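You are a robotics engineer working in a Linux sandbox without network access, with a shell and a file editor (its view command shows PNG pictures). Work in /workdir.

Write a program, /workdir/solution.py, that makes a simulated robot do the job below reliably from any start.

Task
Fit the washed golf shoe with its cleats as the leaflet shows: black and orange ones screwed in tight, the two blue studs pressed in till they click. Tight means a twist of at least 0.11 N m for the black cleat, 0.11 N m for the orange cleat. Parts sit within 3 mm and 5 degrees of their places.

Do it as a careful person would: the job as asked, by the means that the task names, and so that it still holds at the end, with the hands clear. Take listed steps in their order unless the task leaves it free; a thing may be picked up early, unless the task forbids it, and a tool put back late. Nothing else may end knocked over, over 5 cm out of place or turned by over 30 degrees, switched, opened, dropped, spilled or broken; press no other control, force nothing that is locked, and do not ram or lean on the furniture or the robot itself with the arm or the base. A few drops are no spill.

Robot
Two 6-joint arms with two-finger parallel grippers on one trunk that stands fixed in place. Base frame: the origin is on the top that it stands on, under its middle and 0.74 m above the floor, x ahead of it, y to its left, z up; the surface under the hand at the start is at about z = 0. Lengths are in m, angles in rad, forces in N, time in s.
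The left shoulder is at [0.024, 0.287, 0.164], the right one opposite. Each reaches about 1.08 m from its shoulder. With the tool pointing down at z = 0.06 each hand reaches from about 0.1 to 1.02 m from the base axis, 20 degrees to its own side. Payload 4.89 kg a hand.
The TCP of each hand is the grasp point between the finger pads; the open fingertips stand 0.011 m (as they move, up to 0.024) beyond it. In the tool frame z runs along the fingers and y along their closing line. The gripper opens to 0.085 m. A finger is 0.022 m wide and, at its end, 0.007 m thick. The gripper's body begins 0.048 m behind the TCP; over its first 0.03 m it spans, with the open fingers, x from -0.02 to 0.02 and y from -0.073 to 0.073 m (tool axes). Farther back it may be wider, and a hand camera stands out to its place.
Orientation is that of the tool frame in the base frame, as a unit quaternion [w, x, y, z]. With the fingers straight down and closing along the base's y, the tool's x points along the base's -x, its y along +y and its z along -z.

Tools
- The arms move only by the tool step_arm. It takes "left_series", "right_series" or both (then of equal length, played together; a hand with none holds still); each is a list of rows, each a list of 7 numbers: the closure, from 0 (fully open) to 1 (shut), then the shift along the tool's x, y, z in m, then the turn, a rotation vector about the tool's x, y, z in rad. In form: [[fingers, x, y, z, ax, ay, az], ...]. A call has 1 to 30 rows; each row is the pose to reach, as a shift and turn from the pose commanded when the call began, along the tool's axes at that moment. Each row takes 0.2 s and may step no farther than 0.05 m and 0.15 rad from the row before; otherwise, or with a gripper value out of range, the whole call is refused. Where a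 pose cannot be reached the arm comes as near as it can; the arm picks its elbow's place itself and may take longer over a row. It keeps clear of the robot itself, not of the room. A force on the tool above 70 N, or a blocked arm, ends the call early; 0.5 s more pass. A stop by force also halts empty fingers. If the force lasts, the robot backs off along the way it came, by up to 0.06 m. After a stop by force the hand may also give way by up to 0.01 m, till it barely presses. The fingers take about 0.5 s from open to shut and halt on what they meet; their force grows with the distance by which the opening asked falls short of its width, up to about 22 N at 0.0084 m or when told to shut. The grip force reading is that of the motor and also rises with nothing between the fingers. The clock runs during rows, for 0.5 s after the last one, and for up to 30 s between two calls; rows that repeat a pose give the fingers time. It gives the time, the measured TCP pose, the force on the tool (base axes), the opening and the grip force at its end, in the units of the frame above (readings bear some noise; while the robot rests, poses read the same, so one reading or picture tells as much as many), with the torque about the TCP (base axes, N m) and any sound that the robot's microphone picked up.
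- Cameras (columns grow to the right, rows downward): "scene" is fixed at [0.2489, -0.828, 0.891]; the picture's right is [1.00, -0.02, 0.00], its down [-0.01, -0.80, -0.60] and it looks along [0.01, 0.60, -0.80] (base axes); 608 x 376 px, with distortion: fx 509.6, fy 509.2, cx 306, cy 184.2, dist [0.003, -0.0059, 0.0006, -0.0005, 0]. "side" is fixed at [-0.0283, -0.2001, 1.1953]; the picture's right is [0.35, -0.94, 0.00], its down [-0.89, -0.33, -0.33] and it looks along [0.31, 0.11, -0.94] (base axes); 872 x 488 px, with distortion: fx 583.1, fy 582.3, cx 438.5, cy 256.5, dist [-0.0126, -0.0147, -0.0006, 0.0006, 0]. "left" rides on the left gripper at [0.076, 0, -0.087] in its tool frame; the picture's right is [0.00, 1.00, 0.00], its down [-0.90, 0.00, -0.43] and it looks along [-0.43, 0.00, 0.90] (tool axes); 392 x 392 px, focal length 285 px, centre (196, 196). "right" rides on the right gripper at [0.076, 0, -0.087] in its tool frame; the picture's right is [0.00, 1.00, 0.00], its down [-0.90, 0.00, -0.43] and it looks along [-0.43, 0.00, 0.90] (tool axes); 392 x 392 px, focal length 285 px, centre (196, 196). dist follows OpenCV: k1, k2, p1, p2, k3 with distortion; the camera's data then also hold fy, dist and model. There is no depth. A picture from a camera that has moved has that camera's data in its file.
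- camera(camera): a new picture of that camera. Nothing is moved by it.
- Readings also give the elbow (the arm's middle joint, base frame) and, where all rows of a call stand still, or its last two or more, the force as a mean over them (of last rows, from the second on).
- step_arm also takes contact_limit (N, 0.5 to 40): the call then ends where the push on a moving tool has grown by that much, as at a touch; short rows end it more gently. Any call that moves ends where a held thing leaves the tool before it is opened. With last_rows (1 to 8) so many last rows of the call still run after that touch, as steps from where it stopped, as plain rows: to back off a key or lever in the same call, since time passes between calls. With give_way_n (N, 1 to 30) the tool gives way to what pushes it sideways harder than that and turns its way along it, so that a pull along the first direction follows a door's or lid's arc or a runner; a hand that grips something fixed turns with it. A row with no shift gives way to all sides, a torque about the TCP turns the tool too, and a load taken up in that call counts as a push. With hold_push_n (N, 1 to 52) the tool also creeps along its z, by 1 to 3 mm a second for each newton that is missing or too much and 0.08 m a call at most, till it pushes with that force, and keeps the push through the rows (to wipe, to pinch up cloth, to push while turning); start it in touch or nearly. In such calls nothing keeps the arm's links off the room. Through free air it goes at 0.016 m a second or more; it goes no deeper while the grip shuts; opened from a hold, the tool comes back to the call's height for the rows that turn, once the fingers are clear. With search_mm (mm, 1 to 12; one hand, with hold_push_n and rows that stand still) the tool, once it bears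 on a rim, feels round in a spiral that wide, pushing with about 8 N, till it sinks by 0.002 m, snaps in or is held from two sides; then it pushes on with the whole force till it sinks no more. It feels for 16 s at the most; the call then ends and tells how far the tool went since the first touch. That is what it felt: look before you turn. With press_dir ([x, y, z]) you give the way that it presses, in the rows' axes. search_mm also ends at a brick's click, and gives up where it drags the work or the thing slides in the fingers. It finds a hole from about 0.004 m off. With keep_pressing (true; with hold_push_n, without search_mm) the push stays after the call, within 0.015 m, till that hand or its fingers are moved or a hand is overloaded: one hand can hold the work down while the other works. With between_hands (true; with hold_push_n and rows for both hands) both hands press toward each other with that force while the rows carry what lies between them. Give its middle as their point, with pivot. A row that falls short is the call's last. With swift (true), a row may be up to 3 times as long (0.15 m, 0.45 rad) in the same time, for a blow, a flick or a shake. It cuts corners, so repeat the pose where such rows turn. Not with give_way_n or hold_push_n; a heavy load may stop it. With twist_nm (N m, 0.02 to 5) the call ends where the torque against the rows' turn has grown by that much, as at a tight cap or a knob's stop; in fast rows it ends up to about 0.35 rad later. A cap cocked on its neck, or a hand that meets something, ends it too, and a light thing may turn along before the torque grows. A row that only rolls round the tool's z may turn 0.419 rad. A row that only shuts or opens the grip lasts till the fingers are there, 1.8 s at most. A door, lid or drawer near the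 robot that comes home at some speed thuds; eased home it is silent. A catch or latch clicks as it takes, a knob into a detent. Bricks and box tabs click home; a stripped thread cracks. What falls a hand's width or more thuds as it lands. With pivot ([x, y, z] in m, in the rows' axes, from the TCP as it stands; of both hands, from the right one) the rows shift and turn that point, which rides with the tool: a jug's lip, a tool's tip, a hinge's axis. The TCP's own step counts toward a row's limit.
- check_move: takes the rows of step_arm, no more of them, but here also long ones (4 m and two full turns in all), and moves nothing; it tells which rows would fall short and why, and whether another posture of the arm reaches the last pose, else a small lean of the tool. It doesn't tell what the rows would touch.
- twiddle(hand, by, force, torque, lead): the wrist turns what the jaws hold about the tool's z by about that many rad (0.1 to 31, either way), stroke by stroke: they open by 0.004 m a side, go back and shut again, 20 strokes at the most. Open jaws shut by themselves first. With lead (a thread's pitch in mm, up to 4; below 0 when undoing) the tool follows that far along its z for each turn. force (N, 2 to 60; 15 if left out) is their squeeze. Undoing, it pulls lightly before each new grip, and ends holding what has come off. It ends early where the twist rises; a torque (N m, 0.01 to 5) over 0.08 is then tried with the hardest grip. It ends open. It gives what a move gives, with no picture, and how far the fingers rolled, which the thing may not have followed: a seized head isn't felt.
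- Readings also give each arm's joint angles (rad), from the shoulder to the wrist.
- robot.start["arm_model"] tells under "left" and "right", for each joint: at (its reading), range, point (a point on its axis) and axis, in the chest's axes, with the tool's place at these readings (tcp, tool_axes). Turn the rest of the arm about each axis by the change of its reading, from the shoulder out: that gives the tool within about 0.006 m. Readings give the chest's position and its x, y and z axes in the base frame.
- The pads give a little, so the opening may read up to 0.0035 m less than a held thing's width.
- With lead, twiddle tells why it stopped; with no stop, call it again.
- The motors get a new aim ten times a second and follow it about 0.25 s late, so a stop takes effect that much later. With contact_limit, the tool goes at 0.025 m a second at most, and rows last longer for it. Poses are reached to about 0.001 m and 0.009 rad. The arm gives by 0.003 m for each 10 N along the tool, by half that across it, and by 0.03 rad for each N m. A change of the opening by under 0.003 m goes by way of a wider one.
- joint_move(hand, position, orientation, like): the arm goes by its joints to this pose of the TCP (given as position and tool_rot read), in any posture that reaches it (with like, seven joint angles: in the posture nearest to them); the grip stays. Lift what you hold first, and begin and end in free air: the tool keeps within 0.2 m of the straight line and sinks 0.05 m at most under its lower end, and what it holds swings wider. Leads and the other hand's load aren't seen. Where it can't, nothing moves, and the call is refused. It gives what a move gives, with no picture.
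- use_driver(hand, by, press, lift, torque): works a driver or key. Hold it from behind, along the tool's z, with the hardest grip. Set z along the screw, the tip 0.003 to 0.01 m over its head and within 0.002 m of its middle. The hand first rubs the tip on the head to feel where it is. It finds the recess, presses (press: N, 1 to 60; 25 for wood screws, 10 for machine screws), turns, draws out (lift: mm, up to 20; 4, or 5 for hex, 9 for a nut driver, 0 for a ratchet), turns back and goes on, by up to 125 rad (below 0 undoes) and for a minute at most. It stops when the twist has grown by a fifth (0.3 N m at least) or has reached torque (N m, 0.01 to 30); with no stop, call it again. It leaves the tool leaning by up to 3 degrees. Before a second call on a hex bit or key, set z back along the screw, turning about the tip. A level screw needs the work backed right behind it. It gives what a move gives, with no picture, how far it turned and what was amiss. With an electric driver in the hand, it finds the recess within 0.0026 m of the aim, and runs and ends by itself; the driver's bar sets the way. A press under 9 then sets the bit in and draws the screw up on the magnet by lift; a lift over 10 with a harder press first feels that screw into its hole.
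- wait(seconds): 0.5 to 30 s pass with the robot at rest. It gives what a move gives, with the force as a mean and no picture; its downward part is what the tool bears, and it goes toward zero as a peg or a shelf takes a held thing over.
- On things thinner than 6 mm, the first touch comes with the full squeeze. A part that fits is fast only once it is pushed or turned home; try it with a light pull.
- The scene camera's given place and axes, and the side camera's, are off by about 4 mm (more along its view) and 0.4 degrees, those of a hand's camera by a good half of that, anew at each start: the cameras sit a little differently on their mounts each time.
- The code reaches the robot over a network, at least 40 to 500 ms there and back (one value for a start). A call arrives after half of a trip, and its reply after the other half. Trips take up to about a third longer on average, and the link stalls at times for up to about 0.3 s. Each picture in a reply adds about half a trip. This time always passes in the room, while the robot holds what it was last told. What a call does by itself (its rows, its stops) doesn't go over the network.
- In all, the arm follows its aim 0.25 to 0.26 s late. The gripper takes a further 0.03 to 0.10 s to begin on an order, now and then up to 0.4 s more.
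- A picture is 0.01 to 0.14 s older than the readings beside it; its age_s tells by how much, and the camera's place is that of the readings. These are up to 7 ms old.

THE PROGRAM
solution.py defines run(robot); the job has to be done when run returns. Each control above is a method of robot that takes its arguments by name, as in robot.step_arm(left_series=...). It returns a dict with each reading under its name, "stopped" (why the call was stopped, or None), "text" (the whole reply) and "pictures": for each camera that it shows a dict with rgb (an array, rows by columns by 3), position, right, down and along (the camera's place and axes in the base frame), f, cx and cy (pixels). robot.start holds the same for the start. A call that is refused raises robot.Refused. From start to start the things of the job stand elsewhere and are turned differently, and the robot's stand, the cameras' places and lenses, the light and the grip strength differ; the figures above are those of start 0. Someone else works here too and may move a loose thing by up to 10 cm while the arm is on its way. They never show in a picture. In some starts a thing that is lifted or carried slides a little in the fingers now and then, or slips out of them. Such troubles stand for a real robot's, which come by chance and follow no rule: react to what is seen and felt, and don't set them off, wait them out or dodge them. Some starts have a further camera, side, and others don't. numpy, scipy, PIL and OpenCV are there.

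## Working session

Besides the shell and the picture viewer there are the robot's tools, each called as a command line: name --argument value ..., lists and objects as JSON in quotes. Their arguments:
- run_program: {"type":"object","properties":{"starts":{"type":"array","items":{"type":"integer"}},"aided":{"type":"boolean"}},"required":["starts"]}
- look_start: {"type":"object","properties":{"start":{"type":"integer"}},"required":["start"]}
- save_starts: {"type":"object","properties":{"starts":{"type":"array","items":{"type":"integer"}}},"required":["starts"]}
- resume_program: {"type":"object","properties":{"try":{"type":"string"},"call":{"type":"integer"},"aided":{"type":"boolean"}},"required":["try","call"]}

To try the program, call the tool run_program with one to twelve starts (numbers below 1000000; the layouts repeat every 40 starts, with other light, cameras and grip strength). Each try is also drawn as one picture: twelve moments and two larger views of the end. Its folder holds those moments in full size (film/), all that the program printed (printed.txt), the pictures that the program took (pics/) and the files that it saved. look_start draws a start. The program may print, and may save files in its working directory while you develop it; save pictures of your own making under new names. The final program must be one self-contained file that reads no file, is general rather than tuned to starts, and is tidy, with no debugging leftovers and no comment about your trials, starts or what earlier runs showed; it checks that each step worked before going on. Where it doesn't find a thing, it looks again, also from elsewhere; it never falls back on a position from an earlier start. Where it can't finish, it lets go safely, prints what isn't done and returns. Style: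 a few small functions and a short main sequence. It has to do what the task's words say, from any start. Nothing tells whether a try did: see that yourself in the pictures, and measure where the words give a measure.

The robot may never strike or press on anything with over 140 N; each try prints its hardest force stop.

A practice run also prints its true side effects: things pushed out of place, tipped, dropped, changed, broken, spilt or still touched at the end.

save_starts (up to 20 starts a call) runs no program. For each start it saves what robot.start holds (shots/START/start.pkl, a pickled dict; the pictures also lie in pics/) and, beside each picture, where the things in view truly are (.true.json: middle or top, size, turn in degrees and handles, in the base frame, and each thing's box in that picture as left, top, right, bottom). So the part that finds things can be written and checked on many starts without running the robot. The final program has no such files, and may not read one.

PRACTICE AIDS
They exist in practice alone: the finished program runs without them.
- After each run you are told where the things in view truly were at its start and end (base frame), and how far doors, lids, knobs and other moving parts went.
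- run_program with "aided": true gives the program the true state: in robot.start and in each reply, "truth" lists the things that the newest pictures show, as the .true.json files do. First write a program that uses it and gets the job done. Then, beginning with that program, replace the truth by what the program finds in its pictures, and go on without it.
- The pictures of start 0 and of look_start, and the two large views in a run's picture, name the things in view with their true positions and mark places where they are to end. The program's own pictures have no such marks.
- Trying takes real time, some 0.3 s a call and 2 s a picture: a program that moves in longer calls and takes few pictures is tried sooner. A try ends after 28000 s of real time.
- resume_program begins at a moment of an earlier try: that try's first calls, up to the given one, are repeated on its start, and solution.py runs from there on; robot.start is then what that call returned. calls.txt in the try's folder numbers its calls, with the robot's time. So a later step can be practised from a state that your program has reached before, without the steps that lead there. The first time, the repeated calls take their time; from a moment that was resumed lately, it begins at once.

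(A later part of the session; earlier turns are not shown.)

run_program --starts '[1035,1079,1118,1129,1162,1212,1264,1310,1320,1365,1411,1468]'

```text
start 1035: the program ran to its end; ended at 1667 s after 437 calls; force stops 0; side effects: none; picture: runs/034_start1035/film.png
truly, at the start (base frame, m): black cleat middle [0.244, 0.374, 0.01], turned 3.0 degrees; black cleat middle [0.3, 0.175, 0.016], turned 150.0 degrees; black cleat middle [0.18, -0.322, 0.01], turned 2.0 degrees; black cleat middle [0.288, -0.144, 0.01], turned 71.0 degrees; orange cleat middle [0.484, 0.105, 0.01], turned 154.0 degrees; orange cleat middle [0.286, -0.075, 0.01], turned 109.0 degrees; blue push-in stud middle [0.126, 0.181, 0.009], turned -26.0 degrees; blue push-in stud middle [0.192, 0.07, 0.009], turned -27.0 degrees; golf shoe middle [0.308, 0.019, 0.105], turned -90.0 degrees; leaflet middle [0.547, -0.279, 0.133], turned -92.0 degrees
truly, at the end (base frame, m): black cleat middle [0.28, -0.002, 0.162], turned -3.0 degrees; black cleat middle [0.333, -0.052, 0.161], turned 173.0 degrees; black cleat middle [0.336, -0.002, 0.162], turned 58.0 degrees; black cleat middle [0.277, -0.052, 0.161], turned -29.0 degrees; orange cleat middle [0.283, 0.088, 0.162], turned 172.0 degrees; orange cleat middle [0.332, 0.088, 0.162], turned 158.0 degrees; blue push-in stud middle [0.308, 0.132, 0.161], turned -39.0 degrees; blue push-in stud middle [0.303, -0.094, 0.154], turned -35.0 degrees
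All cleats and studs are fitted.

start 1079: the program ran to its end; ended at 1635 s after 454 calls; force stops 0; side effects: none; picture: runs/034_start1079/film.png
truly, at the start (base frame, m): black cleat middle [0.27, 0.018, 0.01], turned 105.0 degrees; black cleat middle [0.137, 0.13, 0.01], turned -66.0 degrees; black cleat middle [0.328, 0.031, 0.01], turned 31.0 degrees; black cleat middle [0.223, -0.035, 0.011], turned 75.0 degrees; orange cleat middle [0.265, 0.458, 0.01], turned 78.0 degrees; orange cleat middle [0.118, -0.197, 0.01], turned -144.0 degrees; blue push-in stud middle [0.203, 0.04, 0.009], turned 145.0 degrees; blue push-in stud middle [0.269, -0.268, 0.009], turned -175.0 degrees; golf shoe middle [0.258, 0.069, 0.105], turned -90.0 degrees; leaflet middle [0.486, -0.168, 0.133], turned -84.0 degrees; shoelace carton middle [0.568, 0.64, 0.03], turned -97.0 degrees; stud rack middle [0.227, -0.092, 0.007], turned -71.0 degrees
truly, at the end (base frame, m): black cleat middle [0.227, -0.002, 0.161], turned 107.0 degrees; black cleat middle [0.23, 0.048, 0.162], turned -72.0 degrees; black cleat middle [0.286, 0.048, 0.162], turned -32.0 degrees; black cleat middle [0.283, -0.002, 0.161], turned -129.0 degrees; orange cleat middle [0.282, 0.138, 0.162], turned 58.0 degrees; orange cleat middle [0.233, 0.138, 0.162], turned -88.0 degrees; blue push-in stud middle [0.253, -0.044, 0.154], turned 164.0 degrees; blue push-in stud middle [0.258, 0.182, 0.161], turned -145.0 degrees
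All cleats and studs are fitted.

start 1118: the program ran to its end; ended at 1486 s after 420 calls; force stops 0; side effects: none; picture: runs/034_start1118/film.png
truly, at the start (base frame, m): black cleat middle [0.131, -0.025, 0.01], turned 134.0 degrees; black cleat middle [0.177, 0.058, 0.01], turned 41.0 degrees; black cleat middle [-0.004, -0.212, 0.01], turned -72.0 degrees; black cleat middle [0.317, -0.317, 0.01], turned 105.0 degrees; orange cleat middle [0.213, 0.242, 0.011], turned 80.0 degrees; orange cleat middle [0.213, -0.115, 0.01], turned -66.0 degrees; blue push-in stud middle [0.377, 0.299, 0.009], turned -150.0 degrees; blue push-in stud middle [0.105, -0.211, 0.009], turned 89.0 degrees; golf shoe middle [0.258, 0.019, 0.105], turned -90.0 degrees; cleat rack middle [0.268, 0.245, 0.007], turned -93.0 degrees; shoelace carton middle [0.568, 0.59, 0.03], turned -97.0 degrees
truly, at the end (base frame, m): black cleat middle [0.286, -0.002, 0.162], turned 116.0 degrees; black cleat middle [0.283, -0.052, 0.161], turned 57.0 degrees; black cleat middle [0.23, -0.002, 0.162], turned -31.0 degrees; black cleat middle [0.227, -0.052, 0.161], turned 136.0 degrees; orange cleat middle [0.233, 0.088, 0.162], turned 84.0 degrees; orange cleat middle [0.282, 0.088, 0.162], turned -56.0 degrees; blue push-in stud middle [0.253, -0.094, 0.154], turned 165.0 degrees; blue push-in stud middle [0.258, 0.132, 0.161], turned 135.0 degrees
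All cleats and studs are fitted.

start 1129: the program ran to its end; ended at 1780 s after 468 calls; force stops 0; side effects: none; picture: runs/034_start1129/film.png
truly, at the start (base frame, m): black cleat middle [0.405, 0.04, 0.01], turned -60.0 degrees; black cleat middle [0.251, 0.064, 0.009], turned -82.0 degrees; black cleat middle [0.401, -0.11, 0.01], turned 46.0 degrees; black cleat middle [0.15, -0.181, 0.01], turned -84.0 degrees; orange cleat middle [0.384, 0.176, 0.01], turned 130.0 degrees; orange cleat middle [0.377, -0.431, 0.01], turned -53.0 degrees; blue push-in stud middle [0.191, -0.019, 0.009], turned -64.0 degrees; blue push-in stud middle [0.28, -0.473, 0.009], turned 18.0 degrees; leaflet middle [0.551, -0.323, 0.133], turned -86.0 degrees; golf shoe middle [0.308, -0.081, 0.105], turned -90.0 degrees; stud rack middle [0.288, -0.345, 0.007], turned -90.0 degrees
truly, at the end (base frame, m): black cleat middle [0.333, -0.152, 0.161], turned -85.0 degrees; black cleat middle [0.336, -0.102, 0.162], turned -127.0 degrees; black cleat middle [0.277, -0.152, 0.161], turned 42.0 degrees; black cleat middle [0.28, -0.102, 0.162], turned -74.0 degrees; orange cleat middle [0.332, -0.012, 0.162], turned 105.0 degrees; orange cleat middle [0.283, -0.012, 0.162], turned 10.0 degrees; blue push-in stud middle [0.308, 0.032, 0.161], turned -69.0 degrees; blue push-in stud middle [0.303, -0.194, 0.154], turned 96.0 degrees
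All cleats and studs are fitted.

start 1162: the program ran to its end; ended at 1979 s after 584 calls; force stops 0; side effects: none; picture: runs/034_start1162/film.png
truly, at the start (base frame, m): black cleat middle [0.332, 0.377, 0.01], turned -104.0 degrees; black cleat middle [0.4, 0.185, 0.01], turned -72.0 degrees; black cleat middle [0.369, -0.26, 0.01], turned -177.0 degrees; black cleat middle [0.3, -0.064, 0.01], turned 155.0 degrees; orange cleat middle [0.476, 0.306, 0.01], turned -39.0 degrees; orange cleat middle [0.382, -0.313, 0.01], turned -7.0 degrees; blue push-in stud middle [0.143, 0.247, 0.009], turned 147.0 degrees; blue push-in stud middle [0.405, 0.033, 0.009], turned -139.0 degrees; golf shoe middle [0.308, 0.069, 0.105], turned -90.0 degrees
truly, at the end (base frame, m): black cleat middle [0.277, -0.002, 0.161], turned -164.0 degrees; black cleat middle [0.333, -0.002, 0.161], turned -62.0 degrees; black cleat middle [0.28, 0.048, 0.162], turned -121.0 degrees; black cleat middle [0.336, 0.048, 0.162], turned -156.0 degrees; orange cleat middle [0.283, 0.138, 0.162], turned -40.0 degrees; orange cleat middle [0.332, 0.138, 0.162], turned 71.0 degrees; blue push-in stud middle [0.303, -0.044, 0.154], turned -36.0 degrees; blue push-in stud middle [0.308, 0.182, 0.161], turned -116.0 degrees
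Trying again: the blue part has slipped out of the fingers.
All cleats and studs are fitted.

start 1212: the program ran to its end; ended at 1509 s after 439 calls; force stops 0; side effects: none; picture: runs/034_start1212/film.png
truly, at the start (base frame, m): black cleat middle [0.133, 0.275, 0.01], turned -115.0 degrees; black cleat middle [0.197, 0.037, 0.01], turned -30.0 degrees; black cleat middle [0.153, -0.229, 0.01], turned -172.0 degrees; black cleat middle [0.203, -0.214, 0.01], turned -79.0 degrees; orange cleat middle [0.297, 0.13, 0.011], turned -67.0 degrees; orange cleat middle [0.403, -0.126, 0.01], turned -146.0 degrees; blue push-in stud middle [0.247, -0.101, 0.009], turned -61.0 degrees; blue push-in stud middle [0.14, -0.191, 0.009], turned -175.0 degrees; leaflet middle [0.577, -0.344, 0.133], turned -87.0 degrees; golf shoe middle [0.308, -0.081, 0.105], turned -90.0 degrees; cleat rack middle [0.288, 0.185, 0.007], turned -90.0 degrees
truly, at the end (base frame, m): black cleat middle [0.28, -0.102, 0.162], turned -158.0 degrees; black cleat middle [0.336, -0.102, 0.162], turned -49.0 degrees; black cleat middle [0.333, -0.152, 0.161], turned -162.0 degrees; black cleat middle [0.277, -0.152, 0.161], turned -83.0 degrees; orange cleat middle [0.332, -0.012, 0.162], turned -21.0 degrees; orange cleat middle [0.283, -0.012, 0.162], turned -96.0 degrees; blue push-in stud middle [0.303, -0.194, 0.154], turned -101.0 degrees; blue push-in stud middle [0.308, 0.032, 0.161], turned -146.0 degrees
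All cleats and studs are fitted.

start 1264: the program ran to its end; ended at 1608 s after 446 calls; force stops 0; side effects: none; picture: runs/034_start1264/film.png
truly, at the start (base frame, m): black cleat middle [0.299, 0.301, 0.01], turned 26.0 degrees; black cleat middle [0.067, 0.243, 0.01], turned 175.0 degrees; black cleat middle [0.286, -0.303, 0.01], turned -170.0 degrees; orange cleat middle [0.149, 0.044, 0.01], turned -173.0 degrees; orange cleat middle [0.274, -0.103, 0.01], turned -81.0 degrees; blue push-in stud middle [0.289, 0.089, 0.009], turned -48.0 degrees; blue push-in stud middle [0.22, -0.127, 0.009], turned 10.0 degrees; leaflet middle [0.475, -0.325, 0.133], turned -80.0 degrees; golf shoe middle [0.208, 0.019, 0.105], turned -90.0 degrees
truly, at the end (base frame, m): black cleat middle [0.236, -0.002, 0.162], turned -1.0 degrees; black cleat middle [0.18, -0.002, 0.162], turned 171.0 degrees; black cleat middle [0.177, -0.052, 0.161], turned -168.0 degrees; black cleat middle [0.233, -0.052, 0.161], turned 159.0 degrees; orange cleat middle [0.232, 0.088, 0.162], turned 154.0 degrees; orange cleat middle [0.183, 0.088, 0.162], turned -64.0 degrees; blue push-in stud middle [0.203, -0.094, 0.154], turned 21.0 degrees; blue push-in stud middle [0.208, 0.132, 0.161], turned 74.0 degrees
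All cleats and studs are fitted.

start 1310: the program ran to its end; ended at 1660 s after 485 calls; force stops 0; side effects: none; picture: runs/034_start1310/film.png
truly, at the start (base frame, m): black cleat middle [0.138, -0.125, 0.01], turned 75.0 degrees; black cleat middle [0.16, 0.129, 0.01], turned -90.0 degrees; black cleat middle [0.35, -0.155, 0.01], turned 143.0 degrees; black cleat middle [0.384, -0.267, 0.01], turned 52.0 degrees; orange cleat middle [0.358, 0.066, 0.011], turned -5.0 degrees; orange cleat middle [0.269, -0.134, 0.01], turned -171.0 degrees; blue push-in stud middle [0.329, 0.28, 0.009], turned 18.0 degrees; blue push-in stud middle [0.264, -0.178, 0.009], turned 168.0 degrees; golf shoe middle [0.308, -0.081, 0.105], turned -90.0 degrees; leaflet middle [0.563, -0.414, 0.133], turned -86.0 degrees; cleat rack middle [0.288, 0.185, 0.007], turned -90.0 degrees; shoelace carton middle [0.618, 0.49, 0.03], turned -97.0 degrees
truly, at the end (base frame, m): black cleat middle [0.28, -0.102, 0.162], turned 84.0 degrees; black cleat middle [0.336, -0.102, 0.162], turned -70.0 degrees; black cleat middle [0.333, -0.152, 0.161], turned -123.0 degrees; black cleat middle [0.277, -0.152, 0.161], turned 85.0 degrees; orange cleat middle [0.283, -0.012, 0.162], turned 19.0 degrees; orange cleat middle [0.332, -0.012, 0.162], turned 79.0 degrees; blue push-in stud middle [0.308, 0.032, 0.161], turned -12.0 degrees; blue push-in stud middle [0.303, -0.194, 0.154], turned 10.0 degrees
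All cleats and studs are fitted.

start 1320: the program ran to its end; ended at 2157 s after 555 calls; force stops 0; side effects: none; picture: runs/034_start1320/film.png
truly, at the start (base frame, m): black cleat middle [0.404, 0.033, 0.01], turned -85.0 degrees; black cleat middle [0.415, 0.302, 0.01], turned -26.0 degrees; black cleat middle [0.205, -0.201, 0.01], turned 10.0 degrees; black cleat middle [0.373, -0.406, 0.01], turned 133.0 degrees; orange cleat middle [0.111, 0.217, 0.01], turned -65.0 degrees; orange cleat middle [0.211, -0.475, 0.01], turned 89.0 degrees; blue push-in stud middle [0.195, -0.066, 0.009], turned 167.0 degrees; blue push-in stud middle [0.389, -0.06, 0.009], turned 161.0 degrees; leaflet middle [0.583, -0.313, 0.133], turned -79.0 degrees; golf shoe middle [0.308, -0.081, 0.105], turned -90.0 degrees; shoelace carton middle [0.618, 0.49, 0.03], turned -97.0 degrees
truly, at the end (base frame, m): black cleat middle [0.333, -0.152, 0.161], turned 59.0 degrees; black cleat middle [0.28, -0.102, 0.162], turned -74.0 degrees; black cleat middle [0.336, -0.102, 0.162], turned 5.0 degrees; black cleat middle [0.277, -0.152, 0.161], turned 166.0 degrees; orange cleat middle [0.283, -0.012, 0.162], turned -90.0 degrees; orange cleat middle [0.332, -0.012, 0.162], turned 125.0 degrees; blue push-in stud middle [0.308, 0.032, 0.161], turned 176.0 degrees; blue push-in stud middle [0.303, -0.194, 0.154], turned 128.0 degrees
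Trying again: the black part has slipped out of the fingers.
Trying again: the black part has slipped out of the fingers.
All cleats and studs are fitted.

start 1365: the program ran to its end; ended at 1595 s after 482 calls; force stops 0; side effects: none; picture: runs/034_start1365/film.png
truly, at the start (base frame, m): black cleat middle [0.349, 0.018, 0.01], turned -172.0 degrees; black cleat middle [0.066, -0.103, 0.01], turned 41.0 degrees; black cleat middle [0.142, -0.151, 0.01], turned 171.0 degrees; black cleat middle [0.318, -0.285, 0.01], turned 29.0 degrees; orange cleat middle [0.343, -0.167, 0.01], turned 139.0 degrees; orange cleat middle [0.135, -0.1, 0.01], turned 173.0 degrees; blue push-in stud middle [0.164, 0.237, 0.009], turned 124.0 degrees; blue push-in stud middle [0.258, -0.147, 0.009], turned -136.0 degrees; leaflet middle [0.516, -0.468, 0.133], turned -74.0 degrees; golf shoe middle [0.258, -0.081, 0.105], turned -90.0 degrees; cleat rack middle [0.238, 0.185, 0.007], turned -90.0 degrees
truly, at the end (base frame, m): black cleat middle [0.283, -0.152, 0.161], turned -139.0 degrees; black cleat middle [0.23, -0.102, 0.162], turned 20.0 degrees; black cleat middle [0.286, -0.102, 0.162], turned -159.0 degrees; black cleat middle [0.227, -0.152, 0.161], turned 29.0 degrees; orange cleat middle [0.282, -0.012, 0.162], turned -174.0 degrees; orange cleat middle [0.233, -0.012, 0.162], turned -178.0 degrees; blue push-in stud middle [0.258, 0.032, 0.161], turned 101.0 degrees; blue push-in stud middle [0.253, -0.194, 0.154], turned -118.0 degrees
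Trying again: the blue part has slipped out of the fingers.
All cleats and studs are fitted.

start 1411: the program ran to its end; ended at 2017 s after 565 calls; force stops 0; side effects: none; picture: runs/034_start1411/film.png
truly, at the start (base frame, m): black cleat middle [0.082, 0.191, 0.01], turned -144.0 degrees; black cleat middle [0.452, 0.07, 0.01], turned -156.0 degrees; black cleat middle [0.334, 0.014, 0.01], turned 32.0 degrees; black cleat middle [0.23, -0.241, 0.01], turned -160.0 degrees; orange cleat middle [0.459, -0.009, 0.01], turned 74.0 degrees; orange cleat middle [0.144, -0.175, 0.01], turned -83.0 degrees; blue push-in stud middle [0.069, 0.137, 0.009], turned 40.0 degrees; blue push-in stud middle [0.217, -0.312, 0.009], turned 164.0 degrees; shoelace carton middle [0.568, 0.44, 0.03], turned -97.0 degrees; golf shoe middle [0.258, -0.131, 0.105], turned -90.0 degrees
truly, at the end (base frame, m): black cleat middle [0.23, -0.152, 0.162], turned 173.0 degrees; black cleat middle [0.283, -0.202, 0.161], turned -172.0 degrees; black cleat middle [0.227, -0.202, 0.161], turned 20.0 degrees; black cleat middle [0.286, -0.152, 0.162], turned -67.0 degrees; orange cleat middle [0.233, -0.062, 0.162], turned 85.0 degrees; orange cleat middle [0.282, -0.062, 0.162], turned -73.0 degrees; blue push-in stud middle [0.258, -0.018, 0.161], turned 40.0 degrees; blue push-in stud middle [0.253, -0.244, 0.154], turned -5.0 degrees
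Trying again: the fingers missed the black part.
Trying again: the blue part has slipped out of the fingers.
All cleats and studs are fitted.

start 1468: the program ran to its end; ended at 1457 s after 388 calls; force stops 0; side effects: none; picture: runs/034_start1468/film.png
truly, at the start (base frame, m): black cleat middle [0.125, 0.006, 0.01], turned -121.0 degrees; black cleat middle [0.377, 0.371, 0.01], turned -47.0 degrees; black cleat middle [0.332, -0.301, 0.01], turned 167.0 degrees; black cleat middle [0.323, -0.215, 0.01], turned -102.0 degrees; orange cleat middle [0.102, 0.134, 0.01], turned 72.0 degrees; orange cleat middle [0.123, -0.222, 0.01], turned -150.0 degrees; blue push-in stud middle [0.152, 0.139, 0.009], turned 120.0 degrees; blue push-in stud middle [0.265, -0.013, 0.009], turned 93.0 degrees; golf shoe middle [0.258, 0.069, 0.105], turned -90.0 degrees; leaflet middle [0.513, -0.312, 0.133], turned -104.0 degrees
truly, at the end (base frame, m): black cleat middle [0.23, 0.048, 0.162], turned -119.0 degrees; black cleat middle [0.283, -0.002, 0.161], turned 160.0 degrees; black cleat middle [0.286, 0.048, 0.162], turned -168.0 degrees; black cleat middle [0.227, -0.002, 0.161], turned -68.0 degrees; orange cleat middle [0.282, 0.138, 0.162], turned 106.0 degrees; orange cleat middle [0.233, 0.138, 0.162], turned -102.0 degrees; blue push-in stud middle [0.258, 0.182, 0.161], turned 141.0 degrees; blue push-in stud middle [0.253, -0.044, 0.154], turned 153.0 degrees
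All cleats and studs are fitted.
```

```bash
cd /workdir; cp solution.py tmp/final_034.py; cat src/*.py | grep -v '#DEV$' | diff - solution.py && echo same; grep -n "open(\|pickle\|truth\|DEV" solution.py; grep -n "#" solution.py | cut -c1-140; python - <<'E'
import cv2,numpy as np
ims=[cv2.imread(f'/workdir/runs/034_start{s}/film.png')[600:1000,:640] for s in (1162,1320,1365,1411)]
cv2.imwrite('/workdir/tmp/ends.png',np.vstack([np.hstack(ims[:2]),np.hstack(ims[2:])]))
E
ls runs/034_start1411; cat runs/034_start1411/printed.txt
```

```text
same
45:# ---------------------------------------------------------------- the arms' geometry
47:SHOULDER = np.array([0.06, -0.42, 0.164])  # of the right arm; the left one is its mirror image
51:SAFE_PAN = -0.15  # up to here the shoulder's housing keeps behind the work
52:FINGERTIP = 0.024  # beyond the TCP
53:SELF_GAP = 0.028  # that the robot keeps from its own arms
208:# ---------------------------------------------------------------- moving a hand
210:LENS = np.array([0.0757, 0, -0.087])  # the hand camera's place and axes in the tool frame
230:        self.width = OPEN  # the opening that is asked for
231:        self.load = None  # the part that it holds, in the tool frame
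232:        self.trail = [PARKED]  # the waypoints of its last route
233:        self.table_colour = np.zeros(3)  # as its camera sees it
234:        self.bias = np.zeros(6)  # turn and shift from the camera's given pose to that of the arm's readings
235:        self.mount = np.zeros(6)  # turn and shift of the camera on its mount
357:# ---------------------------------------------------------------- pictures
374:        self.fingers[-22:] = 1  # the gripper's body
450:# ---------------------------------------------------------------- the shoe and what stands round it
452:# The shoe's frame lies on the table under the middle of the sole, with y toward the heel.
462:WALL = 0.39  # behind the stand
565:# ---------------------------------------------------------------- the loose parts
567:RAISED = 0.06  # a part above this height is in the hand or on the sole
601:    score: float = 1.0  # how clearly the pictures show it
602:    tried: list = field(default_factory=list)  # the approaches by which a hand has gone for it
708:        outline += np.clip(-outline, 0, layers[..., 2])  # metal may take on any hue
767:# ---------------------------------------------------------------- getting to know the bench
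779:        self.clicks = 0  # how many more things have been heard to snap in than to pop out
781:        self.active, self.fitters = self.hands[0], self.hands  # the hand at work, and those that can work the next socket
785:        self.tall = [Box((0.33, -1, 0), (1, 1, 0.28)), Box((0.16, -0.18, 0), (1, 0.18, 0.2))]  # till the bench has been seen
964:# ---------------------------------------------------------------- picking up and putting down
967:GRIP_DEPTH = 0.0225  # from the TCP to the middle of a held part
968:PLAY = 0.008  # of the open fingers round a part
969:HOPELESS = 30  # the cost of an approach that isn't worth a try
1120:# ---------------------------------------------------------------- the job
1124:TWIST = 0.2  # N m, well over the 0.11 that counts as tight
1125:PITCH = 1.0  # mm
1155:    for stride in (0.002, 0.001):  # the first stop may be only the jolt of the stem finding its hole
calls.txt
film
film.png
pics
printed.txt
solution.py
Trying again: the fingers missed the black part.
Trying again: the blue part has slipped out of the fingers.
All cleats and studs are fitted.
```

View /workdir/tmp/ends.png

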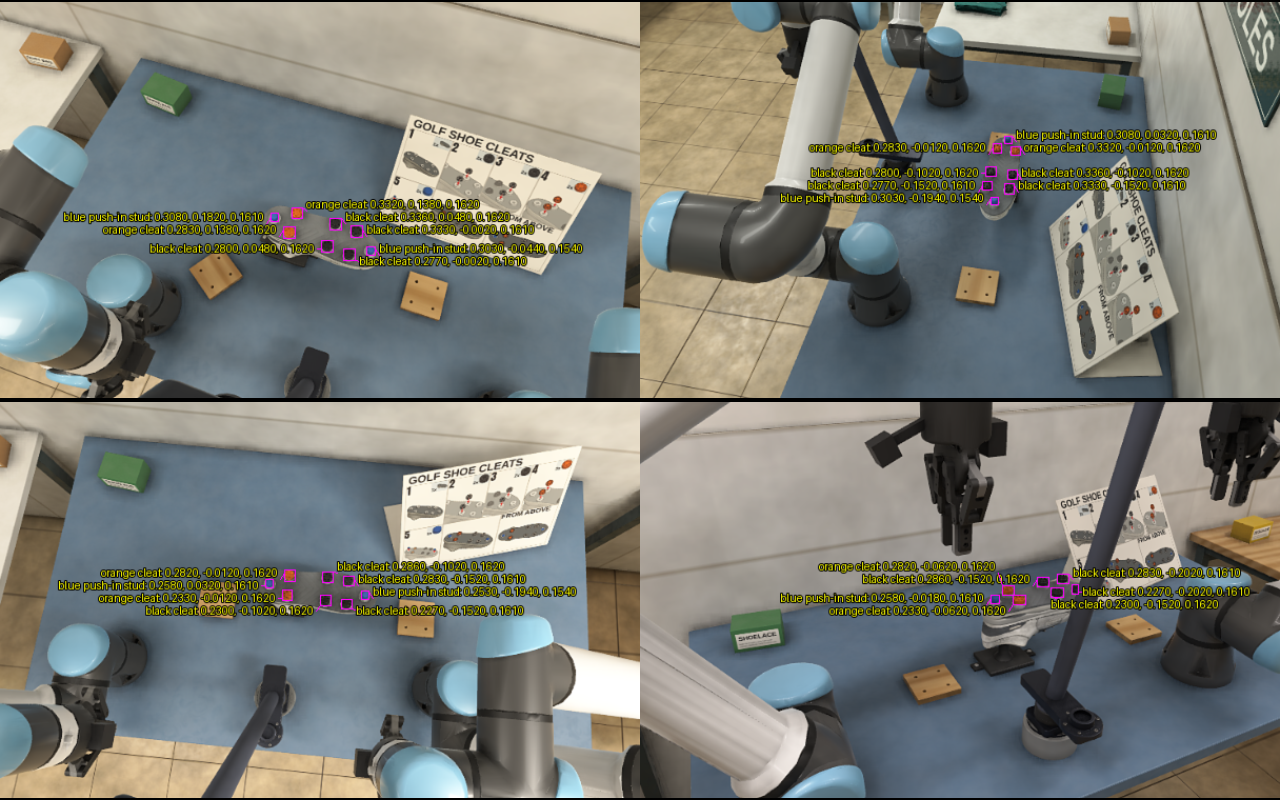

